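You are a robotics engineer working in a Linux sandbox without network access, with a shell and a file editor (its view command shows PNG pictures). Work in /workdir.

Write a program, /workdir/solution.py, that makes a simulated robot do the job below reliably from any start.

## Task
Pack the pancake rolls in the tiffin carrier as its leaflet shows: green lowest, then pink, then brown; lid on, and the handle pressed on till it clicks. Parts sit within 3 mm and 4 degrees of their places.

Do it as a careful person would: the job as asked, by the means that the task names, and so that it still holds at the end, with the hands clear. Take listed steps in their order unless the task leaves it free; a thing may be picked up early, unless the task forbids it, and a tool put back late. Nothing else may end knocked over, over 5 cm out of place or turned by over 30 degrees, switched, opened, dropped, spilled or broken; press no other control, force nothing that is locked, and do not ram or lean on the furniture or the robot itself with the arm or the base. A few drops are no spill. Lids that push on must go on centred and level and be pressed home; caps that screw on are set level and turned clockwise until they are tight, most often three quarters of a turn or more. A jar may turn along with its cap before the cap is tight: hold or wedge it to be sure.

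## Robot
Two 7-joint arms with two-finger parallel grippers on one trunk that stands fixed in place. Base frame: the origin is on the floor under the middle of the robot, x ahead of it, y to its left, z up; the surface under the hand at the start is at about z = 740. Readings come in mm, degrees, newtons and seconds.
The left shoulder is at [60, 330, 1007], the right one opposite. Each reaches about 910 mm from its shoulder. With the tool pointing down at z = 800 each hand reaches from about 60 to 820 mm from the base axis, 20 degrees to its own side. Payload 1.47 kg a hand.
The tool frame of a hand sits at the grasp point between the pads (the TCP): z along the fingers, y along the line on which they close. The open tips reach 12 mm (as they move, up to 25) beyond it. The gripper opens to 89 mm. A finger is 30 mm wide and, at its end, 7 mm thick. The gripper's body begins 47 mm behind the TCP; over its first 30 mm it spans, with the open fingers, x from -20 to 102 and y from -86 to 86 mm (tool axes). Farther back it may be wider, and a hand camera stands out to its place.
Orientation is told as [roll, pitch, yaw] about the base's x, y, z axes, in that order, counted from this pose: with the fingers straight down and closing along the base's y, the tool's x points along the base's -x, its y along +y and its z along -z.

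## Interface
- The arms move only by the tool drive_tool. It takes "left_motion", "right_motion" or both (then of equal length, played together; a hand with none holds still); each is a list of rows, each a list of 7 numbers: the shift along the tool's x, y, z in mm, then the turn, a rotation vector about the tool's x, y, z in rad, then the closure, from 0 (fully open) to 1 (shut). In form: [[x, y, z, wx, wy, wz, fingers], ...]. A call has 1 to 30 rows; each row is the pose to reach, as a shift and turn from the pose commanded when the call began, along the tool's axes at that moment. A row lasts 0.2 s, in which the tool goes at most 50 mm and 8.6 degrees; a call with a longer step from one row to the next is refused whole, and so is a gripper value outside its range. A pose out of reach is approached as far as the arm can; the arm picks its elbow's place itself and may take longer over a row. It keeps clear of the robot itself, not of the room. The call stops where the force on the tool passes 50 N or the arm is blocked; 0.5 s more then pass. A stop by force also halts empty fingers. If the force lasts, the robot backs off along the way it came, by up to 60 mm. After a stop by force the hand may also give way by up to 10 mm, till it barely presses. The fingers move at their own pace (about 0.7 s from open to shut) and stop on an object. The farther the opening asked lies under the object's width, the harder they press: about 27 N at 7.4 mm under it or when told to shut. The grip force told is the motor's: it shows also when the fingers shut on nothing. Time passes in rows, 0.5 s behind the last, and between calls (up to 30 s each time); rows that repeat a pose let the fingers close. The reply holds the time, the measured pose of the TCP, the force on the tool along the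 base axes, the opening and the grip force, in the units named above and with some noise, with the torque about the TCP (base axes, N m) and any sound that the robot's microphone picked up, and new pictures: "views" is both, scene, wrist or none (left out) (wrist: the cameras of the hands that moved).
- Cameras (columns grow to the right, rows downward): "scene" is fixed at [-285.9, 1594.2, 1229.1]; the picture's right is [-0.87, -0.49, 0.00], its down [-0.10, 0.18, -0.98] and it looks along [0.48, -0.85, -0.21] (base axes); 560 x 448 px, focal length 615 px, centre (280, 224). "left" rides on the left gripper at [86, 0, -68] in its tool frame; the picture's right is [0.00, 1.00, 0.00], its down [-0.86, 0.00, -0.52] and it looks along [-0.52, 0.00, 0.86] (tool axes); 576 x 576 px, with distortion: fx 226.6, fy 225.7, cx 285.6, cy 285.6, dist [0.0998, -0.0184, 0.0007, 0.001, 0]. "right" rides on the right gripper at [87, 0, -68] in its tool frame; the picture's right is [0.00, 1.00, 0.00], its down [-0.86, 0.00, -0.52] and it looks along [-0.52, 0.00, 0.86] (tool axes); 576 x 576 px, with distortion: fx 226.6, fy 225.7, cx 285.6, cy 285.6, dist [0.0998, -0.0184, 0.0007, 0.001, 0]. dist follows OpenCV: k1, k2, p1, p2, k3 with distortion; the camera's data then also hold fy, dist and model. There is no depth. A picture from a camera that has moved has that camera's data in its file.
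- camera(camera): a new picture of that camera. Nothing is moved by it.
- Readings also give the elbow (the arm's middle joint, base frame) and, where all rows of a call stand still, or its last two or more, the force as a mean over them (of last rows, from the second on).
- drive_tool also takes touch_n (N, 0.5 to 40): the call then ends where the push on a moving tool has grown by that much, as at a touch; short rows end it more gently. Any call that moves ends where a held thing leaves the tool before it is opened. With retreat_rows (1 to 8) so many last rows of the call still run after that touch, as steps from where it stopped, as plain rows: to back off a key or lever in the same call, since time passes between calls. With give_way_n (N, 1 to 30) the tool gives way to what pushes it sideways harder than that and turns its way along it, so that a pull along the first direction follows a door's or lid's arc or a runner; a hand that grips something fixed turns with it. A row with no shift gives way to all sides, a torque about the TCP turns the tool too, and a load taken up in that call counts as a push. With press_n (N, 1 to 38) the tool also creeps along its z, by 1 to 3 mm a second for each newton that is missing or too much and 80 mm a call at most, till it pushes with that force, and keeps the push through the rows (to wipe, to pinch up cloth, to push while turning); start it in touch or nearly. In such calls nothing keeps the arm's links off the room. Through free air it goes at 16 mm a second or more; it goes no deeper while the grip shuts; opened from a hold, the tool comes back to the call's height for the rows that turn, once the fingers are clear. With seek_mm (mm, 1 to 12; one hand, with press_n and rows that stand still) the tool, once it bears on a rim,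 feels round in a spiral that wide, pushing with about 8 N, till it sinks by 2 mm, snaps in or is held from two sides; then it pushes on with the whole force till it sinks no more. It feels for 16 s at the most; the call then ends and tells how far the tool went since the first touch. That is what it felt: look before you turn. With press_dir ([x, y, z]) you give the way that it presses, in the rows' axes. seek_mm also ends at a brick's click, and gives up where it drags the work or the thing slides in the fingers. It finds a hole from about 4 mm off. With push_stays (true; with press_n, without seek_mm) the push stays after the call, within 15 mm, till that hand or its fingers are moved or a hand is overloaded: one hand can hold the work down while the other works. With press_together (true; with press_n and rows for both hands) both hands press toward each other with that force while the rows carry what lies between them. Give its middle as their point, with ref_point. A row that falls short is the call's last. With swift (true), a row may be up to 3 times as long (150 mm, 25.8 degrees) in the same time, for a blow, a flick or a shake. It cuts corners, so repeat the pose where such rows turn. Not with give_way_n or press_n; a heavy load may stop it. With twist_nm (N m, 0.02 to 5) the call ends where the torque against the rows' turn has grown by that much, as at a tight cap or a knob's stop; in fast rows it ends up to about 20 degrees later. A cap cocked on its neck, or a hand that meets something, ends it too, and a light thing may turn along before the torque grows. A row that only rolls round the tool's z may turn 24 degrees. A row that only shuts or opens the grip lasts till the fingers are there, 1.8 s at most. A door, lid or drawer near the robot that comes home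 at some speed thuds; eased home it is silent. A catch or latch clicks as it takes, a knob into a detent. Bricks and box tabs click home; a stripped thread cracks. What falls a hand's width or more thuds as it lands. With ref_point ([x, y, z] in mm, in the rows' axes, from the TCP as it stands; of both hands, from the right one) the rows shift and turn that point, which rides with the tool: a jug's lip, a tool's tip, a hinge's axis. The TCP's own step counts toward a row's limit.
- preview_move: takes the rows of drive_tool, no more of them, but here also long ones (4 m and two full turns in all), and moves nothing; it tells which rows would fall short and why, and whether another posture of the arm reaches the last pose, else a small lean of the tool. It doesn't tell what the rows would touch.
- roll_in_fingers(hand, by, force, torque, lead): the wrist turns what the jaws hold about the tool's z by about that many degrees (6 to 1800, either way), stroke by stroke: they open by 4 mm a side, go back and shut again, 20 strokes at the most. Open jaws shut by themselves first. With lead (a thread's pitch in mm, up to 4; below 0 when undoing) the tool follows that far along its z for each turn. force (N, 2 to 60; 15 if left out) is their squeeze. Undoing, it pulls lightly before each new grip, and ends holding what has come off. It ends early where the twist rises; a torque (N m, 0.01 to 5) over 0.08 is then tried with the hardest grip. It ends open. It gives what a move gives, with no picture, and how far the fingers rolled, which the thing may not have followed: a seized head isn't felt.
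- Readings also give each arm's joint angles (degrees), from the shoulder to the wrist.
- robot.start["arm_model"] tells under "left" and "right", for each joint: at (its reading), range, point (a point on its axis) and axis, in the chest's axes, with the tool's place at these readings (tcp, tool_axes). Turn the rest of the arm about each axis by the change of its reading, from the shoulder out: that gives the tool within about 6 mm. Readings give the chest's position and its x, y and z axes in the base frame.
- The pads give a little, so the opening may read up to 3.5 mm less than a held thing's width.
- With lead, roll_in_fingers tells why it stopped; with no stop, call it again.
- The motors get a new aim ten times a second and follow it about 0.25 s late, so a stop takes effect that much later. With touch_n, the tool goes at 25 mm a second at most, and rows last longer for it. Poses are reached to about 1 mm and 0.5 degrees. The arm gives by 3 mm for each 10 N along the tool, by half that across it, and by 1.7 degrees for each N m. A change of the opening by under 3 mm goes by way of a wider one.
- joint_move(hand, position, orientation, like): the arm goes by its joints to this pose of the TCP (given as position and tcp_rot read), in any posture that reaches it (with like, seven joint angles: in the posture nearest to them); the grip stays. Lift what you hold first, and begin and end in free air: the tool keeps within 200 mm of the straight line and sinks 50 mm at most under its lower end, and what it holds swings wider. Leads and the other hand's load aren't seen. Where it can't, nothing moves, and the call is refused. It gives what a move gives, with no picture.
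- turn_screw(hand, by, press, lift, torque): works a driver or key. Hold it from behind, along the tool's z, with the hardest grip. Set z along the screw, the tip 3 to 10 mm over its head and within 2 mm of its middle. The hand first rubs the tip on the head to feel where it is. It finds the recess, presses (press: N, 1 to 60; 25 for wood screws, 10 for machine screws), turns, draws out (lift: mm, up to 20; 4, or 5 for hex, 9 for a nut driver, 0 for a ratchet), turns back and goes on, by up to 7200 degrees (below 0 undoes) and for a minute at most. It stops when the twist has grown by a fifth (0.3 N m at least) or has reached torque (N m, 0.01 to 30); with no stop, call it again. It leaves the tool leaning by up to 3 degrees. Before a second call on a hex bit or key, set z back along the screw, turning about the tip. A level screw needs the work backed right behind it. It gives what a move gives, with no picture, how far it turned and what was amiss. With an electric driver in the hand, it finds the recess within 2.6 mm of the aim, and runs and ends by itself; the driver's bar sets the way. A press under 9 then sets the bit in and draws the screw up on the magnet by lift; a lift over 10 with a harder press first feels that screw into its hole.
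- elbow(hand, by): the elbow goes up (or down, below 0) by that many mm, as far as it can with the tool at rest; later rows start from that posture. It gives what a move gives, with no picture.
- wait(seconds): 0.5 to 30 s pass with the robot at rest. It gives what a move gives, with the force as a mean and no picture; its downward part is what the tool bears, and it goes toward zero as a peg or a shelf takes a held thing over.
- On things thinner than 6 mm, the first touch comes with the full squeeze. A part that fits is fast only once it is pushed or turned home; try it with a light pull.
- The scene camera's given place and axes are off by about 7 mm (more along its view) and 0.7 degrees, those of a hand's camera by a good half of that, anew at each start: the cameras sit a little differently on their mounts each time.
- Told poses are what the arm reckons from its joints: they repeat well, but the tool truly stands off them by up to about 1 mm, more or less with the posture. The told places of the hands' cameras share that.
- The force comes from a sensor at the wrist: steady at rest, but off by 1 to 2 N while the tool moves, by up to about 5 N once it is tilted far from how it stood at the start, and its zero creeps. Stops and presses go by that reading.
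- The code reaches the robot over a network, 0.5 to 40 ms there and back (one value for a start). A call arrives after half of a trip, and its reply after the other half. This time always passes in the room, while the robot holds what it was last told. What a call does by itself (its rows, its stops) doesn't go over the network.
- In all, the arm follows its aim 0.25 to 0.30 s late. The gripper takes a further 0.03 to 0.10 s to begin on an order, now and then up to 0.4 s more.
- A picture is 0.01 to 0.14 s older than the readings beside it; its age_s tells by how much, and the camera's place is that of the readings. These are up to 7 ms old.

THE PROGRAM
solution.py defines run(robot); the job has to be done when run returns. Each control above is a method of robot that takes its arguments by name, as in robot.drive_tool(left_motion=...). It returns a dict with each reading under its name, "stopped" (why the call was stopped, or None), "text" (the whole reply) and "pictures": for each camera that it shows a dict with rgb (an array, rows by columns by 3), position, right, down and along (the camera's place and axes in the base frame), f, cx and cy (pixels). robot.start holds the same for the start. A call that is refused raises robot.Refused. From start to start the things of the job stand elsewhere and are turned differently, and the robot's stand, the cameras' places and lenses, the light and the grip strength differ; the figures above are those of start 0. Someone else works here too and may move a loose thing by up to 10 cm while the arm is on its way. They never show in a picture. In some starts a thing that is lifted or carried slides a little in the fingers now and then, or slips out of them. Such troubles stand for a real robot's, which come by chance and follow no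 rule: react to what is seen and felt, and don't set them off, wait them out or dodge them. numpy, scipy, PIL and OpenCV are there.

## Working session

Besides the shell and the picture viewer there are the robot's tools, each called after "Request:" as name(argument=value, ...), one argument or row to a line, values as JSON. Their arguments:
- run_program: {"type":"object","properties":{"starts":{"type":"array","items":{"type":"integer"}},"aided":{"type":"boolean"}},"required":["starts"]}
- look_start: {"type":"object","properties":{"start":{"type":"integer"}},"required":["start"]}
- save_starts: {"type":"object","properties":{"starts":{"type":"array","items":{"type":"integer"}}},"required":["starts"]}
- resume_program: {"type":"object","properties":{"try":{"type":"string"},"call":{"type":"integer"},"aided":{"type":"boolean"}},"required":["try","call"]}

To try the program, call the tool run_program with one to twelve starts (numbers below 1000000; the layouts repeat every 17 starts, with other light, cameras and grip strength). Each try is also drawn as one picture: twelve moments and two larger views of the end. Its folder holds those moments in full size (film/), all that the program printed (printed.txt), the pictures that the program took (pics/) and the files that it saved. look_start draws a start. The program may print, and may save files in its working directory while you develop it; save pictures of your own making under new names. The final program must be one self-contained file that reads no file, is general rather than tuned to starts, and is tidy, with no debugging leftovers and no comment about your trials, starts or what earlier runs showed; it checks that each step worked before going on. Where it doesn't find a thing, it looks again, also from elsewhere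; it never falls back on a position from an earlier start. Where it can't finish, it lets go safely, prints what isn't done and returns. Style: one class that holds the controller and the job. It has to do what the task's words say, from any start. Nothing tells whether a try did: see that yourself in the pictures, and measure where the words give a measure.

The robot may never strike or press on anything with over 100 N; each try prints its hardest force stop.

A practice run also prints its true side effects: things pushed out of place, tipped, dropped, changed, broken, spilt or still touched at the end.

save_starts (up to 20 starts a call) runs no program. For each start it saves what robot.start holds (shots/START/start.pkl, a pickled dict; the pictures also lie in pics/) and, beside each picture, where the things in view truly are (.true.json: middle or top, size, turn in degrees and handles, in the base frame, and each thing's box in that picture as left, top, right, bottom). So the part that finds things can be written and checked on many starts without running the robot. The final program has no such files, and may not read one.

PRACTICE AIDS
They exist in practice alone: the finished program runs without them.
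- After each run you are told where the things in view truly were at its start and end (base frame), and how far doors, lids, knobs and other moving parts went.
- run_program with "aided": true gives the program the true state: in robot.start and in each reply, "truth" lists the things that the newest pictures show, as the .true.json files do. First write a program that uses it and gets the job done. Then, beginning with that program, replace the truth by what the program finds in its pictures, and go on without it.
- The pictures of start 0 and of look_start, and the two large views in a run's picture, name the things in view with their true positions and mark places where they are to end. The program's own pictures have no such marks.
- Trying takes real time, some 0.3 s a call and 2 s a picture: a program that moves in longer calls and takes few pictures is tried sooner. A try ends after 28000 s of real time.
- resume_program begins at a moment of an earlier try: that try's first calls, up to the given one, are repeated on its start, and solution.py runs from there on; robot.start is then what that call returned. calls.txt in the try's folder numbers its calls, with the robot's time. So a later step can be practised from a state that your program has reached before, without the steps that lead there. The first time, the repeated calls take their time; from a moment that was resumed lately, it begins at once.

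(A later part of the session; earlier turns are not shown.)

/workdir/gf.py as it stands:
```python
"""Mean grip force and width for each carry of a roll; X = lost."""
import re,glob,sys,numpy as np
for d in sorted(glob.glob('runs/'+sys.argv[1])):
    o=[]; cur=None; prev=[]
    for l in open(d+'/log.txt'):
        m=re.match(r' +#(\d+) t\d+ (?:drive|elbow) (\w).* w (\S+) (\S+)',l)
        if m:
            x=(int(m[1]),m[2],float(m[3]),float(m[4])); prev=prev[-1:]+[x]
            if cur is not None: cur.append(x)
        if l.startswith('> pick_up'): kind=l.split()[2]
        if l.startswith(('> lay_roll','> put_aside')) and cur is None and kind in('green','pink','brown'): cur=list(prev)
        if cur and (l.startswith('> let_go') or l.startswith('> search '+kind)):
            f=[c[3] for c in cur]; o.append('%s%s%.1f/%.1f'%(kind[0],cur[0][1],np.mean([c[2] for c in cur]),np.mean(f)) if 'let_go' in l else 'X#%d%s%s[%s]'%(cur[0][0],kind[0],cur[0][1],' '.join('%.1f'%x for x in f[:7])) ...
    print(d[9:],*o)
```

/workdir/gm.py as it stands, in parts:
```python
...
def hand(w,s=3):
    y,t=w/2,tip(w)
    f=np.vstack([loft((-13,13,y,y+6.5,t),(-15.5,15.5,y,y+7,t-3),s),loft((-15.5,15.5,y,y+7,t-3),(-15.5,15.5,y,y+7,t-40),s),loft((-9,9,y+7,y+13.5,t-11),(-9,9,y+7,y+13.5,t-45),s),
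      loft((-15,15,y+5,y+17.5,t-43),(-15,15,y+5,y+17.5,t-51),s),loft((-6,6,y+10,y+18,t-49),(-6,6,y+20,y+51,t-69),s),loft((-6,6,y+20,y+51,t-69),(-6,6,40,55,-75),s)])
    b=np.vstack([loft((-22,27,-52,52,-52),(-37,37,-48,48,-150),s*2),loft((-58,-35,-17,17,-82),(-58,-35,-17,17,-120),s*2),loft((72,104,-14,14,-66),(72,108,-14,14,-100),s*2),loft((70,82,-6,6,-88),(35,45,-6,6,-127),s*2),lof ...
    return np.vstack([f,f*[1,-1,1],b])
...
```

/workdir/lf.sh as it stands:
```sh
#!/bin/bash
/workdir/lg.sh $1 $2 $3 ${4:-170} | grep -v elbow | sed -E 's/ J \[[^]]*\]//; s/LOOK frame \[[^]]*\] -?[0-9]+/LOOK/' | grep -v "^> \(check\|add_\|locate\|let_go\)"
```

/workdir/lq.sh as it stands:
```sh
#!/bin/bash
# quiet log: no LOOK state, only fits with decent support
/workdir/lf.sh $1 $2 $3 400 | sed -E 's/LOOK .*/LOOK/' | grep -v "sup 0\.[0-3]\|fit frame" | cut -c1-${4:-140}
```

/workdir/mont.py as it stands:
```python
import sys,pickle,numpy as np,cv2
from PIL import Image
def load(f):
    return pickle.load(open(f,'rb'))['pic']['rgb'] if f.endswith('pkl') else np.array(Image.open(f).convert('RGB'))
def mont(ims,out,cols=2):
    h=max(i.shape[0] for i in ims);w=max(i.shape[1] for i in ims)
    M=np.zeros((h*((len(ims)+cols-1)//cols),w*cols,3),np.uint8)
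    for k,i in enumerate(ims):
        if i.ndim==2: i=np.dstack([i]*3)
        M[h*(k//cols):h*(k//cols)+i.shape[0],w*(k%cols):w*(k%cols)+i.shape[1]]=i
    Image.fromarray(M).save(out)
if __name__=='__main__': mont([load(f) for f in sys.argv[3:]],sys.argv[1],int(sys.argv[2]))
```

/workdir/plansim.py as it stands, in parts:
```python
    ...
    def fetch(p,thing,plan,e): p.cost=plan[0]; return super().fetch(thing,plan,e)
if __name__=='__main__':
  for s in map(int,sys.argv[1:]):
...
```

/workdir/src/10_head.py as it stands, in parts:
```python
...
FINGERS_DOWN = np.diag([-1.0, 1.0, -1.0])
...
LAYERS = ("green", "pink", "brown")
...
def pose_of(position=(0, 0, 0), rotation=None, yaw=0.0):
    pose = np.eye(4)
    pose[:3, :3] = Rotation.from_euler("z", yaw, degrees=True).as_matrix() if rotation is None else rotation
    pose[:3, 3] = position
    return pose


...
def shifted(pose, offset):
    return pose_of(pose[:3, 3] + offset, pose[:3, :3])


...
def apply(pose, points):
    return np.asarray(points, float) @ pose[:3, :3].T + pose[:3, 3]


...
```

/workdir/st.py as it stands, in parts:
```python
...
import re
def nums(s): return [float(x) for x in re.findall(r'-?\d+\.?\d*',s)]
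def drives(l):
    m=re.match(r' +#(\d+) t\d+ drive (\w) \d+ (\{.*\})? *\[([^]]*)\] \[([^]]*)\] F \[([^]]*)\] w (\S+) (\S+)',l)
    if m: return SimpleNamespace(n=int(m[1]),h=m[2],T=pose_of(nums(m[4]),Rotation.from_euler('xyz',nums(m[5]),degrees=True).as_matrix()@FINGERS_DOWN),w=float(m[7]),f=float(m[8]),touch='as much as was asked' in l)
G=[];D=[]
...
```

```bash
cd /workdir && python gf.py '031*'; python gf.py '016*'; ls runs | tr '\n' ' '
```

```text
start17 X#110gl[0.5 0.1 0.0 0.1 0.0] X#131gl[1.8 0.0 0.1 0.1 0.1] gl24.5/1.5 X#179gr[1.0 0.1 0.0 0.1 0.0] X#251gl[0.7 0.1 0.0 0.1 0.1] X#277gr[0.7 0.0 0.1 0.0 0.1] gl24.5/0.9 X#388gr[1.4 0.1 0.0 0.2 0.1] gl24.9/1.0 pr24.5/1.5 pr24.8/1.6 pr24.4/1.8 br24.5/1.4 bl24.9/1.3 br24.4/1.8
start18 gl23.9/0.9 gr25.3/0.9 X#174gl[1.1 0.2 0.0 0.1 0.1] gr25.2/1.0 X#248gl[1.4 0.9 1.2 0.1 0.1 0.0 0.1] X#337gl[1.2 0.2 0.1 0.1 0.0] X#357gl[1.3 0.0 0.2 0.0 0.2] X#377gl[1.2 0.1 0.1 0.0 0.0] gr25.5/1.3 pr25.3/0.8 pr24.9/1.1 pr25.3/1.0 br25.1/1.1 br25.3/0.7 bl25.3/1.0
start20 gr25.2/0.9 gr25.6/0.7 gl25.4/1.2 pr24.9/1.2 pr25.2/1.0 pl25.4/1.0 br24.4/1.9 br24.8/1.7 br25.2/1.5
start21
start23 gr24.5/1.8 X#142gr[0.9 0.9 0.0 0.0 0.1 0.1 0.0] gr24.8/1.7 gr25.5/0.5 pl25.5/1.2 pr25.2/1.3 pr25.5/0.9 br24.8/2.0 br24.8/1.8 bl25.4/1.0
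start24 gr25.1/1.1 gr25.7/1.1 gl25.6/1.0 X#222pr[1.8 0.0 0.1 0.0 0.1] pr24.4/2.0 pr25.1/2.1 pr25.1/1.1 br24.8/1.6 bl25.7/1.3 bl24.4/1.7
start27 gr25.2/1.1 gr24.1/0.6 gl25.5/1.0 pr25.2/1.1 pr24.8/1.9 pl25.6/1.0 br25.2/1.2 X#404br[0.7 0.0 0.0 0.0 0.2] br25.2/1.1 bl24.5/0.7
start28 bl25.1/1.1 gr25.2/0.9 X#183gr[1.0 0.2 0.0 0.0 0.0] X#206gl[1.0 1.2 0.0 0.0 0.0 0.0 0.1]
start29 gr25.1/1.3 gr25.1/1.2 gr25.5/1.0 pl25.5/1.1 pr25.1/1.3 X#252pr[1.8 0.0 0.0 0.1 0.0] pr24.7/1.1 br25.5/1.2 br24.2/0.5 X#413br[1.3 1.0 1.1 0.1 0.1 0.1 0.0] br25.7/1.7
start30 gr23.1/0.9 gr23.4/1.5 X#335gr[1.0 0.5 1.2 0.8 1.3 1.1 0.1] X#372gl[0.2 0.0 0.1 0.0 0.0] gr24.1/0.8 pr25.2/1.0 pr24.6/1.0 pr24.8/1.7 X#622pr[2.1 0.0 0.1 0.1 0.1] pr25.2/0.8 pl25.3/1.3 X#726br[1.9 1.9 1.6 0.9 0.0 0.0 0.0] br25.2/2.2 br25.3/0.8 X#866br[1.1 1.0 0.1 0.1 0.0 0.1 0.1] X#920br[0.7 0.1 0.1 0.1 0.1] br24.1/1.0
start32 bl25.2/1.2 gr25.2/1.4 gr24.9/1.8 gr25.2/1.3 pl24.9/1.9 pr24.9/0.8 pr25.2/1.1 bl24.4/1.9 bl24.9/1.5 br24.4/2.0
start33 gl25.3/1.1 gl24.3/1.8 gl24.3/0.8 pl25.3/0.9 pr25.6/1.2 pr24.9/0.8 bl25.3/0.9 br25.3/1.6 br24.9/0.7
start14 gr24.8/0.7 gr24.3/1.9 gr24.8/1.7 pr24.8/1.5 pr24.8/1.3 pl24.8/1.6 br24.4/1.4 br24.8/1.6 bl24.8/1.7
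start15 bl24.8/1.4 gr24.8/2.0 gr24.8/1.8 gr24.0/2.3 pl24.8/1.6 pr24.8/1.9 X#355pr[0.6 1.2 0.7 0.9 0.9 0.0 0.2] pr24.0/0.6
start2 gr24.4/2.0 gr24.1/2.0 gr24.7/1.3 pl24.8/1.7 pr24.1/2.4 pr24.4/2.1 br24.8/1.3 bl24.8/1.2 bl24.4/2.1 br23.8/2.7
start26 gr24.9/0.6 gr24.6/1.5 gr24.8/1.6 gl24.8/1.6 pr24.8/1.5 pr24.5/0.9 pr24.8/1.3 br24.8/1.8 br24.8/0.7 br25.2/1.0
start3
start5 gr24.8/1.3 gr23.9/1.8 gl24.8/1.8 pr24.8/1.5 pr24.8/0.8 pl24.8/1.6 br24.5/1.5 br24.5/1.5 bl24.8/1.6
start6 gr24.8/1.4 gr24.5/1.7 gr24.8/1.4 pl24.8/1.4 pr24.5/1.5 pr24.8/1.3 br24.7/1.5 bl24.8/1.6 X#508br[0.4 0.4 0.1 0.0 0.1 0.0 0.2]
start8 gl24.8/1.7 gr24.0/2.4 gr24.3/1.6 pr25.0/0.9 pr24.8/1.8 pr24.0/2.5 br24.8/1.6 br24.0/2.3
002_start1 003_start0 004_start0 005_start0 006_start0 007_start0 008_start0 009_start1 009_start10 009_start11 009_start13 009_start16 009_start7 010_start0 010_start1 010_start10 011_start1 012_start0 012_start1 012_start10 013_start0 013_start1 013_start10 013_start13 013_start3 014_start0 014_start12 014_start2 014_start4 014_start5 014_start9 015_start4 016_start14 016_start15 016_start2 016_start26 016_start3 016_start5 016_start6 016_start8 017_start26 018_start26 019_start26 020_start26 021_start26 022_start26 023_start26 024_start8 025_start8 026_start8 027_start3 028_start14 029_start14 030_start14 031_start17 031_start18 031_start20 031_start21 031_start23 031_start24 031_start27 031_start28 031_start29 031_start30 031_start32 031_start33 
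```

```bash
cd /workdir && ./lq.sh 031_start17 95 185 200
```

```text
 #95 t164 l 9 {3} [417.6 61.5 789.8] [0.9 12 92.6] F [-0.3 0.1 -1.1] w 5.5 27.1 ['TOUCH9']
 #96 t165 l 2 [417.6 61.5 789.9] [0.9 12 92.6] F [-0.2 -0.3 -0.8] w 15.9 0.1 
 #97 t167 l 6 [417.2 69.4 828.8] [0.9 12 92.6] F [0 -0.3 -0.9] w 15.9 0.1 
 #98 t169 l 8 [481.8 131.3 968.2] [0.9 12 92.8] F [-0.2 -0.6 -1] w 15.9 0.0 
 #99 LOOK
 fit tin [99] sup 0.82 [486.6 60.3 746] -86.2 moved 0.7 0.2 err [0.6 0.3 1.5] yaw -0.2 tilt 0.0/0
 misfit tin 0.24 [-0.2 -0.7 5]
> complete green 
 #100 t171 l 2 [482.2 129.3 967.1] [0.8 12 92.8] F [-0.4 -0.3 -1] w 15.9 0.1 
 #101 LOOK
 fit tin [101] sup 0.83 [486.4 60.5 745.8] -86.1 moved 0.4 0.0 err [0.4 0.5 1.3] yaw -0.1 tilt 0.0/0
> pick_up green left [740.2 48.7 773.6 -106.4 -15 25]
 #102 t180 l 9 [734.2 77.8 964.2] [-16.1 24 66.9] F [-0.6 0.1 -1.5] w 36.0 0.0 
 #103 t186 l 7 {3} [733.8 75.6 826.2] [-16.7 24.3 66.7] F [-0.7 -0.5 -1.6] w 36.0 0.1 
 #104 LOOK
 fit green [104] sup 0.86 [745.3 44.2 752.3] -106.1 moved 0.6 0.2 err [0.3 0.2 0.3] yaw -0.1 tilt 0.0/0
 #105 t189 l 14 {3} [740.6 49.4 774.1] [-16.7 24.4 66.7] F [-0.8 -0.3 -1.7] w 36.0 0.1 
 #106 t191 l 2 [740.8 49.5 773.8] [-16.3 24 66.8] F [-0.5 -0.1 -1.5] w 25.2 0.4 ['stopped in row 2 (left hand): the held thing left the tool; the commanded pose is now the measured one']
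 #107 t192 l 2 [740.8 49.4 773.8] [-16.3 24 66.8] F [-0.5 -0.3 -1.5] w 25.5 0.4 
 #108 t193 l 1 [740.8 49.4 773.8] [-16.3 24 66.8] F [-0.2 -0.1 -1.4] w 25.5 0.3 
 #109 t194 l 1 [740.8 49.4 773.8] [-16.3 24 66.8] F [-0.4 -0.3 -1.7] w 25.5 1.1 
 #110 t194 l 1 [740.8 49.4 773.8] [-16.3 24 66.8] F [-0.3 -0.2 -1.5] w 25.5 0.5 
 #111 t196 l 6 [740.6 48.8 823.1] [-16.3 24 66.8] F [-0.5 -0.2 -1.6] w 25.2 0.1 
> lay_roll -1 
 #112 LOOK
 #113 t197 l 1 [740.7 48.7 823] [-16.3 24 66.8] F [-0.5 -0.4 -1.7] w 25.2 0.0 
 #114 t198 l 1 [740.6 48.7 823] [-16.3 24 66.8] F [-0.5 -0.3 -1.8] w 25.2 0.1 
 #115 t198 l 1 [740.6 48.7 823] [-16.3 24 66.8] F [-0.5 -0.4 -1.7] w 25.2 0.0 
> search green 
 #116 t202 l 13 [727.3 99.6 987] [-0.1 20.5 107.4] F [-0.4 -0.5 -1.2] w 25.2 0.2 
 #117 LOOK
 fit green [117] sup 0.86 [747.5 44.7 752] -107.3 moved 0.3 2.7 err [0.5 0.7 0] yaw -0.3 tilt 0.0/1
 #119 t205 l 5 [640.7 38.6 968.4] [-0.1 20.5 107.4] F [-0.5 -0.5 -1.2] w 25.2 0.0 
 #120 LOOK
 fit green [117, 120] sup 0.83 [747.5 44.6 751.5] -106.8 moved 0.5 0.5 
!! check_load RuntimeError('the green has left the hand')
 #121 t206 l 3 [554.8 76.4 968.4] [-0.2 20.4 107.4] F [-1 -0.2 -0.9] w 25.2 0.0 
 #123 t208 l 4 [470 114.2 969.1] [0.1 20.5 107.6] F [-0.2 -0.5 -1] w 25.2 0.1 
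 #124 LOOK
 fit tin [124] sup 0.86 [486.2 60.6 745.8] -86.1 moved 0.2 0.0 err [0.2 0.6 1.3] yaw -0.1 tilt 0.0/0
> pick_up green left [318.9 -114.2 773.7 -89.8 -15 25]
 #125 t216 l 6 [345.8 -38.5 964.7] [-12.4 23.5 89.6] F [-0.4 0 -1.8] w 36.0 0.0 
 #127 t219 l 3 [304.3 -89.3 965] [-16.7 23.7 83.3] F [-0.4 0.1 -1.6] w 36.0 0.1 
 #128 t225 l 7 {3} [304.7 -88.9 826.6] [-16.1 24 83.5] F [-0.5 -0.1 -1.3] w 36.5 0.0 
 #129 LOOK
 fit green [129] sup 0.89 [325.4 -117.2 752.4] -89.9 moved 0.9 0.1 err [0.4 -0.2 0.4] yaw 0.1 tilt 0.0/0
 #130 t229 l 14 {3} [319.5 -114.6 773.3] [-16.4 24.4 83.3] F [-0.6 -0.1 -1.5] w 36.5 0.1 ['TOUCH14']
 #131 t230 l 2 [319.6 -114.5 773.4] [-16.4 24.4 83.3] F [-0.5 -0.1 -1.5] w 24.9 1.8 
 #132 t231 l 6 [320 -114.5 782.9] [-16.5 24.4 83.3] F [-0.5 0 -1.5] w 28.4 0.0 ['stopped in row 3 (left hand): the held thing left the tool; the commanded pose is now the measured one']
> lay_roll -1 
 #133 LOOK
 #134 t232 l 1 [318.9 -114.5 782.8] [-16.5 24.3 83.4] F [-0.7 -0.1 -1.2] w 24.9 0.1 
 #135 t233 l 1 [319 -114.5 782.8] [-16.5 24.3 83.4] F [-0.6 -0.1 -1.3] w 25.2 0.1 
 #136 t234 l 1 [319 -114.5 782.8] [-16.5 24.3 83.4] F [-0.7 -0.1 -1.2] w 25.2 0.1 
 fit green [133] sup 0.42 [324.7 -116.3 760.3] -89.7 moved 1.9 4.6 err [-2.3 -0.3 8.3] yaw 0.3 tilt 4.8/0
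> search green 
 #137 t236 l 10 [325 -59.7 986.3] [-0.1 20.2 90.3] F [-0.5 -0.4 -1.1] w 24.9 0.1 
 #138 LOOK
 fit green [138] sup 0.84 [327 -116.9 752] -91.4 moved 0.8 1.4 err [1 0.1 -0] yaw -0.4 tilt 0.0/0
 #139 t239 l 5 [236.9 -119.7 968.5] [-0.1 20.2 90.2] F [-0.2 -0.5 -1.1] w 24.9 0.1 
 #140 LOOK
 fit green [138, 140] sup 0.83 [327 -116.5 751.9] -91.6 moved 0.4 0.5 
!! check_load RuntimeError('the green has left the hand')
 #141 t241 l 7 [412 46.4 968.1] [0 20.3 90.1] F [-0.1 -0.6 -1.2] w 24.9 0.1 
 #143 t244 l 4 [486.5 118.9 968.2] [0 20.3 90.2] F [-0.3 -0.7 -1.3] w 24.9 0.1 
 #144 LOOK
 fit tin [144] sup 0.84 [486.4 60.1 745.8] -86.2 moved 0.5 0.0 err [0.4 0.1 1.3] yaw -0.2 tilt 0.0/0
> pick_up green left [572.1 -123.2 777.5 -31.9 -15 25]
 #146 t255 l 5 [515.3 -1.3 966.9] [-8.1 22.3 116.3] F [-0.2 -0.1 -1] w 36.0 0.1 
 #148 t257 l 3 [531.8 -74.1 965.4] [-13.2 23.3 130.9] F [-0.6 -0.3 -0.4] w 36.0 0.0 
 #150 t259 l 3 [542.8 -122 964.9] [-16.3 23.9 141.3] F [-0.5 -0.1 0] w 36.0 0.0 
 #152 t266 l 7 {3} [542.4 -121.5 829.8] [-16.8 24.1 141.1] F [-0.3 0 -0.2] w 36.0 0.1 
 #153 LOOK
 fit green [153] sup 0.92 [578.8 -119.9 756.1] -32.1 moved 1.0 0.2 err [-0.2 0.1 0.1] yaw -0.1 tilt 0.0/0
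 #154 t270 l 15 {3} [574 -123.7 777.3] [-16.3 23.9 141.4] F [-0.5 -0.2 -0.2] w 36.0 0.0 
 #155 t271 l 2 [574.1 -123.7 777.6] [-16.3 23.9 141.4] F [-0.5 -0.2 -0.2] w 24.9 1.6 
 #156 t273 l 6 [572.4 -122.7 827.5] [-16.3 24.2 140.9] F [-0.4 -0.1 -0.7] w 24.9 1.4 
> lay_roll -1 
 #157 LOOK
 fit green [157] sup 0.61 [577.7 -119.3 806.2] -32.3 moved 0.6 0.7 err [0.7 0.7 0.2] yaw 0.7 tilt 0.8/2
 fit green [157] sup 0.61 [577.7 -119.3 806.2] -32.3 moved 0.6 0.6 err [0.7 0.7 0.2] yaw 0.7 tilt 0.7/2
 #158 t277 l 14 [403.6 112.2 973.5] [-16.3 23.7 177.2] F [-0.1 -0.2 -0.1] w 24.4 1.8 
 #159 LOOK
 fit tin [159] sup 0.88 [486.2 60.2 745.9] -86.0 moved 0.2 0.1 err [0.2 0.2 1.4] yaw -0.0 tilt 0.0/0
 #161 t280 l 4 [482.4 84.2 965.3] [-16.5 23.3 177.1] F [-0.2 -0.3 0.2] w 24.4 1.8 
 #162 t286 l 7 {3} [482 84.8 832.8] [-16.5 23.4 177.1] F [-0.6 -0.2 -0.1] w 24.4 1.2 
 #163 LOOK
 fit green [163] sup 0.60 [483.7 90.6 811] 4.0 moved 0.5 0.5 err [-0.3 0.6 0] yaw 1.0 tilt 0.5/3
 fit green [163] sup 0.61 [483.7 90.7 811.1] 4.0 moved 0.4 0.1 err [-0.3 0.7 0.1] yaw 1.0 tilt 0.2/3
 fit tin [163, 159] sup 0.86 [486.3 60 745.7] -86.0 moved 0.3 0.0 err [0.3 -0 1.2] yaw -0.0 tilt 0.0/0
 #164 t290 l 13 {2} [481.7 93.8 790.9] [-16.1 23.6 177.3] F [0.1 -0.1 -0.2] w 24.4 1.6 
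 #165 t291 l 2 [481.7 93.8 790.9] [-16.1 23.6 177.3] F [0 -0.1 0.4] w 29.3 0.1 
 #166 t293 l 6 [465.8 83.7 825.8] [-16.1 23.6 177.3] F [-0.2 -0.3 0.5] w 29.3 0.0 
 #167 t295 l 6 [434.7 80.9 972.7] [-16.1 23.7 177] F [-0.1 0.1 0.4] w 29.3 0.0 
 #168 LOOK
 fit tin [168] sup 0.86 [486.4 60.4 745.7] -86.0 moved 0.4 0.0 err [0.4 0.4 1.2] yaw -0.0 tilt 0.0/0
 fit green [168] sup 0.88 [483.1 100.4 761.8] 4.0 moved 1.5 0.0 err [0.1 -0.6 0.8] yaw 0.0 tilt 0.0/0
 misfit green 0.64 [-40.2 -0.5 16]
> pick_up green right [741 43.2 773.4 73.2 15 25]
 #169 t299 l 7 [360 297.8 1031.6] [-3.3 5.7 -179.5] F [0.2 -0.4 -0.1] w 29.3 0.1 
 #170 t300 l 3 [340.2 360.2 1046.9] [-0.1 0 -179.8] F [0.1 -0.3 -0.3] w 29.3 0.1 
 #171 t303 r 7 [505.9 -193.4 1010.4] [6.7 10.8 -146.9] F [0.1 0.5 -0.6] w 36.0 0.1 
 #173 t305 r 2 [554 -143.1 1000.9] [8.6 13.4 -136.6] F [0.1 0.8 -0.4] w 36.0 0.1 
 #175 t309 r 8 [720.4 23.3 965.2] [16.3 24.1 -100.4] F [0.6 0.6 -1] w 36.0 0.1 
 #176 t315 r 7 {3} [720.4 22.4 826.3] [16.3 24.1 -99.8] F [0.6 0.7 -1] w 36.0 0.0 
 #177 LOOK
 fit green [177] sup 0.75 [745.9 44.1 751.9] -107.1 moved 1.7 0.2 err [-1.1 0.1 -0.1] yaw -0.1 tilt 0.0/1
 #178 t318 r 13 {3} [740 42.5 773.5] [16.7 24 -100.2] F [0.5 0.6 -0.6] w 36.0 0.0 
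 #179 t320 r 2 [739.9 42.5 773.6] [16.7 24 -100.2] F [0.5 0.7 -0.8] w 25.5 1.0 
 #180 t321 r 6 [738.8 42.9 822.9] [16.7 24 -100.2] F [0.5 0.9 -1.1] w 25.2 0.1 
> lay_roll 1 
 #181 LOOK
 #182 t322 r 1 [738.8 43 823] [16.7 24 -100.2] F [0.5 0.8 -0.9] w 25.2 0.0 
 #183 t323 r 1 [738.8 43 822.9] [16.7 24 -100.2] F [0.5 0.8 -0.9] w 25.2 0.1 
 #184 t324 r 1 [738.8 43 823] [16.7 24 -100.2] F [0.4 0.7 -1.1] w 25.2 0.0 
> search green 
 #185 t326 r 9 [726.3 -41.2 985.9] [16.5 23.9 -99.9] F [0.5 0.7 -1] w 25.2 0.2 
```

```bash
cd /workdir && cat runs/031_start17/printed.txt | head -40; ls runs/031_start17; head -5 runs/031_start17/calls.txt; cat gs.py gs3.py | head -80
```

```text
Once more: the green has left the hand.
Once more: the green has left the hand.
Once more: the green has left the hand.
Once more: the fingers missed the green.
Once more: the green has left the hand.
Once more: the green has left the hand.
Once more: the green has left the hand.
The carrier is packed.
calls.txt
film
film.png
log.txt
pics
printed.txt
rec.pkl
solution.py
1 3.5 s joint_move
2 4.5 s elbow
3 6.6 s drive_tool
4 11.0 s joint_move
5 12.0 s elbow
import glob,re,sys,numpy as np
R=[]
for d in sorted(sum((glob.glob(f'runs/{a}') for a in sys.argv[1:]),[])):
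    try: L=open(d+'/log.txt').read().splitlines()
    except: continue
    T={int(l.split()[0]):float(l.split()[1]) for l in open(d+'/calls.txt') if l[0].isdigit()}
    prev=None
    for l in L:
        m=re.match(r' +#(\d+) t\d+ drive (\w) (\d+) .* w (\S+) (\S+) J \[[^]]*\](.*)',l)
        if not m: continue
        n,h,rows,w,f=int(m[1]),m[2],int(m[3]),float(m[4]),float(m[5])
        if prev and prev[0]==h and 33<prev[1]<38 and w<27 and rows==2: R.append((round(T[n]-T[n-1],1),w,f,prev[1],d[5:],n,m[6][:60]))
        prev=(h,w)
for r in sorted(R): print(*r)
import glob,re,sys,numpy as np
A=[]
for d in sorted(sum((glob.glob(f'runs/{a}') for a in sys.argv[1:]),[])):
    L=open(d+'/log.txt').read().splitlines()
    prev={'l':89,'r':89}; cur=None; fz=0
    for l in L:
        m=re.match(r' +#(\d+) t\d+ (\w+) (\w) (\d+) (\{.*\})? *\[([^]]*)\] \[([^]]*)\] F \[([^]]*)\] w (\S+) (\S+) J \[[^]]*\](.*)',l)
        if not m: continue
        n,k,h,rows,w,f=int(m[1]),m[2],m[3],int(m[4]),float(m[9]),float(m[10])
        if 33<prev[h]<38 and 22<w<27 and rows==2: cur=[n,'left the' in m[11],[],[],m[7].split()]
        if cur and w<27: cur[2].append(w); cur[3].append(f)
        elif cur:
            if len(cur[2])>3: A.append((np.mean(cur[2]),np.mean(cur[3]),np.std(cur[3]),min(cur[3]),len(cur[2]),cur[1],float(cur[4][0]),float(cur[4][1]),d[5:],cur[0]))
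            cur=None
        prev[h]=w
A.sort(key=lambda a:a[0]+a[1]/.9)
for a in A[:22]+A[-6:]: print('W %.1f w %.1f F %.2f sd %.2f min %.1f n %d L %d lean %d tilt %d %s %d'%(a[0]+a[1]/.9,*a))
X=np.array([a[:8] for a in A],float); W=X[:,0]+X[:,1]/.9
for n,s in (('L',X[:,5]>0),('noL',X[:,5]==0),('lean',(X[:,5]==0)&(abs(X[:,6])>10)),('straight',(X[:,5]==0)&(abs(X[:,6])<10))): print(n,s.sum(),np.percentile(W[s],[0,10,50,90,100]).round(1))
s=(X[:,5]==0)&(X[:,3]>.3); print(np.polyfit(X[s,0],X[s,1],1))
```

```bash
cd /workdir && cat > gt.py <<'EOF'
"""table of all roll grips"""
from lab import *
import re
def nums(s): return [float(x) for x in re.findall(r'-?\d+\.?\d*',s)]
def drives(l):
    m=re.match(r' +#(\d+) t\d+ drive (\w) (\d+) (\{.*\})? *\[([^]]*)\] \[([^]]*)\] F \[([^]]*)\] w (\S+) (\S+)',l)
    if m: return SimpleNamespace(n=int(m[1]),h=m[2],rows=int(m[3]),T=pose_of(nums(m[5]),Rotation.from_euler('xyz',nums(m[6]),degrees=True).as_matrix()@FINGERS_DOWN),w=float(m[8]),f=float(m[9]),F=nums(m[7]),touch='as much as was asked' in l,left='left the tool' in l)
def table(globs):
  R=[]
  for d in sorted(sum((glob.glob(f'runs/{a}') for a in globs),[])):
    try: L=open(d+'/log.txt').read().splitlines()
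    except: continue
    cur=None
    for l in L:
        if l.startswith('> pick_up'):
            s=l.split(); cur=None
            if s[2] in LAYERS:
                c=nums(l[l.index('['):]); cur=SimpleNamespace(run=d[5:],kind=s[2],hand=s[3],c=c,dr=[],fit=None,out=None,lifted=None); R.append(cur)
        if not cur: continue
        x=drives(l)
        if x and cur.fit is not None: cur.dr.append(x)
        m=re.match(r' +fit (\w+) \[[^]]*\] sup (\S+) \[([^]]*)\] (\S+)(.*err \[([^]]*)\] yaw (\S+) tilt \S+/(\d+))?',l)
        if m and m[1]==cur.kind and not cur.dr:
            cur.fit=pose_of(nums(m[3]),yaw=float(m[4])); cur.err=np.array(nums(m[6])) if m[6] else None; cur.ttilt=int(m[8]) if m[6] else None
        if l.startswith(('> lay_roll','> put_aside')) and cur.lifted is None: cur.lifted=len(cur.dr)-1
        if l.startswith('> let_go'): cur.out='ok'; cur=None
        elif l.startswith('> search '+cur.kind): cur.out='lost' if cur.lifted is not None else 'miss'; cur=None
  return R
if __name__=='__main__':
  for r in table(sys.argv[1:]):
    if r.lifted is None: continue
    g=r.dr[r.lifted-1]; up=r.dr[r.lifted]
    true=shifted(r.fit,-r.err) if r.err is not None else r.fit
    loc=apply(inv(g.T),true[:3,3])
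    rest=r.dr[r.lifted:]
    print('%-12s #%3d %s %s lean %3d tilt %3d rolltilt %s roll-in-tool %s closings %d w %.1f F %.1f | %.1f %.1f %s %s'%(r.run,g.n,r.kind[0],r.hand[0],r.c[4],r.c[5],r.ttilt,np.round(loc,1),r.lifted-1,g.w,g.f,up.w,up.f,r.out,'LEFT w%.1f'%max(x.w for x in rest if x.left) if any(x.left for x in rest) else ''))
EOF
python gt.py '031*' | sort -k 19 | awk '{print}' | grep -v " ok" ; echo; python gt.py '031*' | grep " ok" | sort -k6,6n -k8,8n | cut -c1-130
```

```text
031_start17  #131 g l lean -15 tilt  25 rolltilt 0 roll-in-tool [-7.2  0.3 21. ] closings 1 w 24.9 F 1.8 | 28.4 0.0 lost LEFT w28.4
031_start30  #920 b r lean   0 tilt   0 rolltilt 0 roll-in-tool [ 4.6 -0.3 18.2] closings 9 w 25.2 F 0.7 | 25.2 0.1 lost 
031_start18  #337 g l lean   0 tilt   0 rolltilt 139 roll-in-tool [-2.2 -0.4 25. ] closings 2 w 25.5 F 1.2 | 25.3 0.2 lost 
031_start29  #413 b r lean   0 tilt  10 rolltilt 0 roll-in-tool [ 0.2  0.7 22.1] closings 5 w 25.5 F 1.3 | 25.1 1.0 lost 
031_start18  #357 g l lean   0 tilt  -3 rolltilt 139 roll-in-tool [-0.7  0.3 24. ] closings 1 w 25.5 F 1.3 | 25.3 0.0 lost LEFT w25.3
031_start17  #388 g r lean   0 tilt  10 rolltilt 0 roll-in-tool [ 0.1 -0.6 21.9] closings 1 w 25.5 F 1.4 | 25.2 0.1 lost 
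031_start30  #372 g l lean   5 tilt   0 rolltilt 0 roll-in-tool [-0.7 -1.8 23.7] closings 4 w 25.2 F 0.2 | 24.8 0.0 lost 
031_start17  #110 g l lean -15 tilt  25 rolltilt 0 roll-in-tool [-5.8  0.2 22.1] closings 5 w 25.5 F 0.5 | 25.2 0.1 lost 
031_start27  #404 b r lean -15 tilt  25 rolltilt 0 roll-in-tool [-6.4  0.1 21.5] closings 15 w 24.8 F 0.7 | 24.5 0.0 lost 
031_start17  #251 g l lean  18 tilt  25 rolltilt 1 roll-in-tool [-7.9 -0.7 22.1] closings 5 w 25.2 F 0.7 | 24.9 0.1 lost 
031_start17  #277 g r lean  15 tilt  25 rolltilt 1 roll-in-tool [-6.5  1.4 22.1] closings 4 w 25.2 F 0.7 | 25.2 0.0 lost 
031_start23  #142 g r lean  15 tilt  25 rolltilt 0 roll-in-tool [-6.5 -1.3 21.6] closings 15 w 24.8 F 0.9 | 24.8 0.9 lost 
031_start30  #335 g r lean   0 tilt  10 rolltilt 0 roll-in-tool [-0.4  1.9 22.2] closings 12 w 24.8 F 1.0 | 24.5 0.5 lost 
031_start17  #179 g r lean  15 tilt  25 rolltilt 1 roll-in-tool [-6.3  0.4 21.9] closings 1 w 25.5 F 1.0 | 25.2 0.1 lost 
031_start28  #183 g r lean  15 tilt  25 rolltilt 0 roll-in-tool [-5.8  0.7 22.1] closings 2 w 25.5 F 1.0 | 25.2 0.2 lost 
031_start28  #206 g l lean  15 tilt  25 rolltilt 0 roll-in-tool [-6.6 -1.1 21.4] closings 1 w 25.2 F 1.0 | 25.2 1.2 lost 
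031_start18  #174 g l lean -15 tilt  25 rolltilt 1 roll-in-tool [-7.4 -0.6 21.1] closings 2 w 25.3 F 1.1 | 24.8 0.2 lost 
031_start30  #866 b r lean   0 tilt  10 rolltilt 0 roll-in-tool [-1.2 -0.3 21.7] closings 3 w 25.5 F 1.1 | 25.2 1.0 lost 
031_start18  #377 g l lean   0 tilt   6 rolltilt 139 roll-in-tool [-3.  -1.  24.7] closings 1 w 25.5 F 1.2 | 25.3 0.1 lost LEFT w25.3
031_start18  #248 g l lean   0 tilt  10 rolltilt 1 roll-in-tool [-0.7  0.1 21.6] closings 13 w 24.4 F 1.4 | 24.8 0.9 lost 
031_start24  #222 p r lean -18 tilt  25 rolltilt 0 roll-in-tool [-6.6 -0.6 22.6] closings 1 w 25.1 F 1.8 | 24.4 0.0 lost LEFT w24.4
031_start29  #252 p r lean   0 tilt  10 rolltilt 0 roll-in-tool [-0.5 -0.2 22.2] closings 1 w 25.5 F 1.8 | 25.1 0.0 lost 
031_start30  #726 b r lean -15 tilt  19 rolltilt 0 roll-in-tool [-3.2  0.9 22.2] closings 1 w 24.8 F 1.9 | 24.8 1.9 lost LEFT w25.5
031_start30  #622 p r lean  15 tilt  25 rolltilt 0 roll-in-tool [-7.7 -2.4 20.9] closings 1 w 24.8 F 2.1 | 24.8 0.0 lost LEFT w24.8

031_start30  #577 p r lean -15 tilt -22 rolltilt 0 roll-in-tool [ 4.  -0.4 22.4] closings 1 w 24.8 F 2.2 | 24.8 1.2 ok 
031_start24  #359 b l lean -15 tilt  10 rolltilt 0 roll-in-tool [ 0.7  0.4 22.4] closings 1 w 25.7 F 1.2 | 25.7 0.7 ok LEFT w25.7
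031_start32  #376 b l lean -15 tilt  10 rolltilt 0 roll-in-tool [ 1.1 -0.4 22.9] closings 1 w 24.9 F 1.7 | 24.9 1.7 ok 
031_start17  #597 b r lean -15 tilt  19 rolltilt 0 roll-in-tool [-3.5  0.1 22.1] closings 1 w 24.9 F 1.4 | 24.4 1.3 ok 
031_start18  #629 b r lean -15 tilt  19 rolltilt 0 roll-in-tool [-3.6 -0.7 21.8] closings 2 w 25.5 F 1.4 | 25.3 0.3 ok LEFT w25.3
031_start20  #333 b r lean -15 tilt  19 rolltilt 0 roll-in-tool [-5.3  0.  22.3] closings 1 w 24.4 F 1.6 | 24.4 1.5 ok 
031_start23  #403 b r lean -15 tilt  19 rolltilt 0 roll-in-tool [-4.5 -0.3 22.3] closings 1 w 24.8 F 1.7 | 24.8 2.1 ok 
031_start29  #381 b r lean -15 tilt  19 rolltilt 0 roll-in-tool [-5.2 -1.7 22.1] closings 15 w 24.3 F 0.4 | 24.3 0.3 ok 
031_start30  #497 p r lean -15 tilt  19 rolltilt 0 roll-in-tool [-7.4 -0.6 21.7] closings 1 w 25.2 F 1.2 | 25.2 0.4 ok LEFT w25.2
031_start30  #554 p r lean -15 tilt  19 rolltilt 0 roll-in-tool [-7.1 -0.4 21.5] closings 15 w 24.5 F 0.4 | 24.5 1.4 ok 
031_start30  #755 b r lean -15 tilt  19 rolltilt 80 roll-in-tool [-4.9 -2.2 21.7] closings 1 w 25.2 F 2.2 | 25.2 2.2 ok 
031_start17  #155 g l lean -15 tilt  25 rolltilt 0 roll-in-tool [-7.4  0.  21.2] closings 1 w 24.9 F 1.6 | 24.9 1.4 ok 
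031_start17  #469 p r lean -15 tilt  25 rolltilt 0 roll-in-tool [-5.6 -0.7 22.4] closings 1 w 24.9 F 1.8 | 24.4 1.9 ok 
031_start18  #197 g r lean -15 tilt  25 rolltilt 0 roll-in-tool [-5.1 -1.4 23. ] closings 2 w 25.3 F 1.4 | 25.3 1.2 ok 
031_start18  #462 p r lean -15 tilt  25 rolltilt 0 roll-in-tool [-5.1 -0.2 21.9] closings 5 w 25.3 F 0.7 | 25.3 0.9 ok 
031_start20  #111 g r lean -15 tilt  25 rolltilt 0 roll-in-tool [-7.6 -0.5 21.2] closings 1 w 25.2 F 1.6 | 25.2 0.9 ok LEFT w25.2
031_start20  #225 p r lean -15 tilt  25 rolltilt 0 roll-in-tool [-6.4 -0.4 21.9] closings 1 w 25.2 F 1.4 | 25.2 1.0 ok LEFT w25.2
031_start23  #103 g r lean -15 tilt  25 rolltilt 0 roll-in-tool [-6.1 -1.4 22.2] closings 1 w 24.5 F 2.8 | 24.5 1.6 ok 
031_start24  #108 g r lean -15 tilt  25 rolltilt 0 roll-in-tool [-6.3 -0.5 21.8] closings 1 w 25.1 F 1.4 | 25.1 1.5 ok 
031_start24  #244 p r lean -15 tilt  25 rolltilt 0 roll-in-tool [-6.3  1.1 21.4] closings 1 w 24.4 F 1.8 | 24.4 2.1 ok 
031_start27  #116 g r lean -15 tilt  25 rolltilt 0 roll-in-tool [-6.9  0.4 21.4] closings 4 w 25.2 F 0.8 | 25.2 1.2 ok 
031_start27  #251 p r lean -15 tilt  25 rolltilt 0 roll-in-tool [-7.3 -0.6 21. ] closings 1 w 25.2 F 1.4 | 25.2 0.9 ok 
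031_start28  #155 g r lean -15 tilt  25 rolltilt 0 roll-in-tool [-7.5  1.1 21. ] closings 1 w 25.2 F 1.2 | 25.2 0.8 ok LEFT w25.2
031_start29  #104 g r lean -15 tilt  25 rolltilt 0 roll-in-tool [-7.7  0.2 21.8] closings 1 w 25.1 F 1.1 | 25.1 1.4 ok 
031_start29  #207 p l lean -15 tilt  25 rolltilt 0 roll-in-tool [-5.4  0.6 21.9] closings 1 w 25.5 F 1.0 | 25.5 0.3 ok 
031_start30  #135 g r lean -15 tilt  25 rolltilt 0 roll-in-tool [-6.3  0.9 21.8] closings 23 w 23.1 F 1.2 | 23.1 0.8 ok 
031_start32  #141 g r lean -15 tilt  25 rolltilt 0 roll-in-tool [-6.5  0.6 22. ] closings 1 w 25.2 F 1.5 | 25.2 1.9 ok 
031_start32  #237 p l lean -15 tilt  25 rolltilt 0 roll-in-tool [-5.8 -0.9 22. ] closings 1 w 24.9 F 2.3 | 24.9 2.1 ok 
031_start33  #126 g l lean -15 tilt  25 rolltilt 0 roll-in-tool [-6.2 -2.  22.1] closings 1 w 24.3 F 1.6 | 24.3 2.1 ok 
031_start27  #426 b r lean -15 tilt  31 rolltilt 0 roll-in-tool [-8.5 -0.  21.5] closings 4 w 25.2 F 1.5 | 25.2 0.8 ok 
031_start33  #157 g l lean  -7 tilt  10 rolltilt 0 roll-in-tool [-0.1 -0.4 21.5] closings 12 w 24.3 F 1.5 | 24.3 0.8 ok 
031_start17  #519 p r lean   0 tilt   0 rolltilt 0 roll-in-tool [ 1.  -0.5 22.1] closings 1 w 24.4 F 1.4 | 24.4 1.7 ok 
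031_start17  #653 b r lean   0 tilt   0 rolltilt 0 roll-in-tool [ 0.2  0.1 22.6] closings 1 w 24.4 F 1.5 | 24.4 1.5 ok 
031_start18  # 97 g l lean  15 tilt  12 rolltilt 0 roll-in-tool [-1.6 -0.1 22.6] closings 20 w 23.9 F 0.9 | 23.9 0.8 ok 
031_start28  # 96 b l lean  20 tilt  12 rolltilt 0 roll-in-tool [-2.4 -2.  22.1] closings 1 w 25.2 F 1.1 | 25.2 1.4 ok LEFT w24.8
031_start32  # 78 b l lean  15 tilt  24 rolltilt 0 roll-in-tool [-5.7  0.1 21.6] closings 1 w 25.2 F 1.3 | 25.2 0.9 ok 
031_start17  #413 g l lean   0 tilt  10 rolltilt 0 roll-in-tool [ 0.1  0.1 22.2] closings 4 w 24.9 F 0.9 | 24.9 1.2 ok 
031_start18  #659 b l lean   0 tilt  10 rolltilt 0 roll-in-tool [ 0.5  0.6 22. ] closings 4 w 25.3 F 1.3 | 25.3 0.8 ok 
031_start20  #169 g l lean   0 tilt  10 rolltilt 0 roll-in-tool [ 0.3 -1.5 22.2] closings 4 w 25.2 F 1.4 | 25.2 1.7 ok 
031_start20  #274 p l lean   0 tilt  10 rolltilt 0 roll-in-tool [ 1.4 -1.1 22.6] closings 4 w 25.2 F 1.6 | 25.2 0.4 ok 
031_start20  #381 b r lean   0 tilt  10 rolltilt 0 roll-in-tool [ 1.   1.3 22. ] closings 1 w 25.2 F 1.3 | 25.2 1.1 ok 
031_start23  #213 g r lean   0 tilt  10 rolltilt 1 roll-in-tool [-1.2 -0.2 22. ] closings 4 w 25.5 F 0.3 | 25.5 0.6 ok 
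031_start23  #338 p r lean   0 tilt  10 rolltilt 0 roll-in-tool [-0.7 -0.5 21.4] closings 2 w 25.5 F 1.0 | 25.5 0.9 ok 
031_start23  #450 b l lean   0 tilt  10 rolltilt 0 roll-in-tool [ 0.3 -1.9 22.3] closings 1 w 25.2 F 1.2 | 25.5 1.2 ok 
031_start24  #174 g l lean   0 tilt  10 rolltilt 0 roll-in-tool [-0.   0.  22.4] closings 1 w 25.1 F 1.1 | 25.7 1.1 ok 
031_start24  #402 b l lean   0 tilt  10 rolltilt 0 roll-in-tool [-0.6 -0.7 22.5] closings 1 w 24.4 F 1.9 | 24.4 1.2 ok 
031_start27  #185 g l lean   0 tilt  10 rolltilt 0 roll-in-tool [ 1.5 -0.3 22.3] closings 4 w 25.6 F 1.0 | 25.6 1.0 ok 
031_start27  #299 p l lean   0 tilt  10 rolltilt 0 roll-in-tool [ 1.  -1.3 22.5] closings 4 w 25.6 F 0.6 | 25.6 1.4 ok 
031_start29  #146 g r lean   0 tilt  10 rolltilt 0 roll-in-tool [-1.3 -0.8 21.6] closings 1 w 25.5 F 1.3 | 25.5 0.7 ok 
031_start29  #282 p r lean   0 tilt  10 rolltilt 0 roll-in-tool [ 0.2 -1.6 22.4] closings 9 w 24.7 F 0.8 | 24.7 1.4 ok 
031_start29  #489 b r lean   0 tilt  10 rolltilt 40 roll-in-tool [ 1.   1.5 20. ] closings 1 w 25.5 F 1.9 | 25.8 1.6 ok 
031_start30  #677 p l lean   0 tilt  10 rolltilt 1 roll-in-tool [ 0.2 -0.9 22.6] closings 2 w 25.2 F 1.2 | 25.2 2.0 ok 
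031_start30  #986 b r lean   0 tilt  10 rolltilt 0 roll-in-tool [ 1.6 -1.3 17.4] closings 16 w 24.1 F 1.2 | 24.1 1.8 ok 
031_start32  #190 g r lean   0 tilt  10 rolltilt 0 roll-in-tool [ 0.   0.8 22.2] closings 3 w 25.2 F 1.2 | 25.2 0.9 ok 
031_start32  #300 p r lean   0 tilt  10 rolltilt 0 roll-in-tool [ 0.5 -1.4 22.3] closings 1 w 25.2 F 1.3 | 25.2 0.9 ok 
031_start32  #451 b r lean   0 tilt  10 rolltilt 0 roll-in-tool [ 1.3 -1.1 22.4] closings 1 w 24.4 F 1.8 | 24.4 2.2 ok 
031_start18  #539 p r lean   0 tilt  19 rolltilt 0 roll-in-tool [-1.7  0.8 21.6] closings 4 w 25.3 F 1.5 | 25.3 0.6 ok 
031_start24  #283 p r lean   0 tilt  19 rolltilt 0 roll-in-tool [-3.6 -0.1 20.6] closings 1 w 25.1 F 1.4 | 25.1 1.8 ok 
031_start18  #401 g r lean   0 tilt  20 rolltilt 139 roll-in-tool [-7.3 -1.2 25. ] closings 1 w 25.5 F 1.0 | 25.5 1.5 ok 
031_start30  #436 g r lean   5 tilt   3 rolltilt 0 roll-in-tool [-0.7  1.2 23.5] closings 19 w 24.1 F 1.0 | 24.1 0.6 ok 
031_start27  #458 b l lean   7 tilt  10 rolltilt 1 roll-in-tool [ 1.8  0.1 22.7] closings 14 w 24.5 F 0.8 | 24.5 0.8 ok 
031_start33  #305 p r lean   7 tilt  25 rolltilt 0 roll-in-tool [-5.5 -0.8 20.9] closings 15 w 24.9 F 1.2 | 24.9 0.8 ok 
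031_start33  #103 g l lean   7 tilt  31 rolltilt 0 roll-in-tool [-4.4  0.4 20.3] closings 2 w 25.3 F 1.4 | 25.3 1.0 ok 
031_start33  #221 p l lean   7 tilt  31 rolltilt 0 roll-in-tool [-4.7  0.5 20.4] closings 4 w 25.3 F 1.2 | 25.3 0.5 ok 
031_start33  #356 b l lean   7 tilt  31 rolltilt 0 roll-in-tool [-4.6 -1.2 20.1] closings 4 w 25.3 F 0.7 | 25.3 1.1 ok 
031_start33  #417 b r lean   7 tilt  31 rolltilt 0 roll-in-tool [-5.4  0.4 20.1] closings 10 w 24.9 F 0.9 | 24.9 0.4 ok 
031_start17  #316 g l lean  15 tilt -22 rolltilt 1 roll-in-tool [ 5.7 -1.5 21.1] closings 14 w 24.9 F 0.7 | 24.4 1.2 ok 
031_start30  #835 b r lean  15 tilt  10 rolltilt 0 roll-in-tool [-1.4 -0.7 21.5] closings 4 w 25.5 F 1.4 | 25.5 0.5 ok LEFT w25.5
031_start32  #352 b l lean  15 tilt  10 rolltilt 0 roll-in-tool [ 1.3  0.2 22.3] closings 1 w 24.4 F 1.9 | 24.4 2.1 ok 
031_start17  #621 b l lean  15 tilt  19 rolltilt 0 roll-in-tool [-4.2  0.9 21.9] closings 1 w 24.9 F 1.4 | 24.9 1.3 ok 
031_start20  #246 p r lean  15 tilt  19 rolltilt 0 roll-in-tool [-4.9 -0.6 21.7] closings 1 w 25.6 F 1.2 | 25.2 1.1 ok LEFT w25.2
031_start20  #356 b r lean  15 tilt  19 rolltilt 0 roll-in-tool [-3.6 -0.8 22.3] closings 1 w 24.8 F 1.6 | 24.8 1.7 ok 
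031_start23  #426 b r lean  15 tilt  19 rolltilt 0 roll-in-tool [-4.3 -0.7 21.5] closings 1 w 24.8 F 2.4 | 24.8 1.8 ok 
031_start29  #342 b r lean  15 tilt  19 rolltilt 0 roll-in-tool [-5.6 -0.7 21.7] closings 1 w 25.5 F 1.0 | 25.5 1.4 ok 
031_start17  #495 p r lean  15 tilt  25 rolltilt 0 roll-in-tool [-7.1 -0.4 22.1] closings 1 w 24.9 F 1.4 | 24.9 1.9 ok 
031_start18  #149 g r lean  15 tilt  25 rolltilt 0 roll-in-tool [-5.5 -0.3 21.1] closings 4 w 25.5 F 0.6 | 25.3 1.2 ok LEFT w25.3
031_start18  #514 p r lean  15 tilt  25 rolltilt 0 roll-in-tool [-4.9 -0.7 22.2] closings 2 w 25.3 F 1.1 | 24.8 1.2 ok 
031_start18  #600 b r lean  15 tilt  25 rolltilt 0 roll-in-tool [-7.1  0.4 21.1] closings 2 w 25.3 F 1.5 | 24.8 1.2 ok 
031_start20  #138 g r lean  15 tilt  25 rolltilt 0 roll-in-tool [-6.6 -1.2 21.2] closings 4 w 25.6 F 1.5 | 25.6 0.3 ok 
031_start23  #182 g r lean  15 tilt  25 rolltilt 0 roll-in-tool [-6.1 -0.3 22.3] closings 1 w 24.8 F 1.9 | 24.8 1.3 ok 
031_start23  #274 p l lean  15 tilt  25 rolltilt 0 roll-in-tool [-5.8 -1.4 21.1] closings 4 w 25.5 F 1.4 | 25.5 1.2 ok 
031_start23  #306 p r lean  15 tilt  25 rolltilt 0 roll-in-tool [-7.   0.4 21.1] closings 1 w 25.2 F 1.3 | 25.2 1.2 ok 
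031_start24  #131 g r lean  15 tilt  25 rolltilt 0 roll-in-tool [-5.1  0.4 22.4] closings 1 w 25.7 F 1.3 | 25.7 1.2 ok 
031_start24  #263 p r lean  15 tilt  25 rolltilt 39 roll-in-tool [-6.2  0.4 19.8] closings 1 w 25.1 F 2.0 | 25.1 2.3 ok 
031_start24  #338 b r lean  15 tilt  25 rolltilt 0 roll-in-tool [-6.2  0.4 21.9] closings 1 w 24.8 F 2.2 | 24.8 1.5 ok 
031_start27  #365 b r lean  15 tilt  25 rolltilt 0 roll-in-tool [-7.8  1.6 21.1] closings 1 w 25.2 F 1.3 | 25.2 1.6 ok 
031_start29  #127 g r lean  15 tilt  25 rolltilt 0 roll-in-tool [-5.8  1.1 22.8] closings 2 w 25.1 F 1.5 | 25.1 1.4 ok 
031_start29  #234 p r lean  15 tilt  25 rolltilt 0 roll-in-tool [-6.4  1.4 21.8] closings 1 w 25.1 F 1.9 | 25.1 1.1 ok 
031_start30  #305 g r lean  15 tilt  25 rolltilt 0 roll-in-tool [-6.9  0.1 22.3] closings 7 w 23.5 F 1.6 | 23.5 1.4 ok 
031_start30  #641 p r lean  15 tilt  25 rolltilt 0 roll-in-tool [-6.9 -2.8 21.4] closings 1 w 25.5 F 1.3 | 25.2 0.6 ok LEFT w25.2
031_start32  #164 g r lean  15 tilt  25 rolltilt 0 roll-in-tool [-5.8 -1.2 21.3] closings 1 w 24.9 F 2.0 | 24.9 1.6 ok 
031_start32  #272 p r lean  15 tilt  25 rolltilt 0 roll-in-tool [-6.6  0.8 21.7] closings 10 w 24.9 F 0.9 | 24.9 0.3 ok 
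031_start27  #156 g r lean  15 tilt  31 rolltilt 0 roll-in-tool [-7.2  0.4 22.1] closings 21 w 24.1 F 0.8 | 24.1 0.1 ok 
031_start27  #272 p r lean  15 tilt  31 rolltilt 0 roll-in-tool [-7.8  0.6 22.3] closings 1 w 24.8 F 2.3 | 24.8 1.3 ok 
031_start33  #268 p r lean  18 tilt  25 rolltilt 0 roll-in-tool [-7.8  0.1 22.2] closings 1 w 25.6 F 1.2 | 25.6 1.1 ok 
031_start33  #384 b r lean  18 tilt  31 rolltilt 0 roll-in-tool [-8.1 -0.4 22.4] closings 1 w 25.3 F 1.4 | 25.3 1.8 ok 
```

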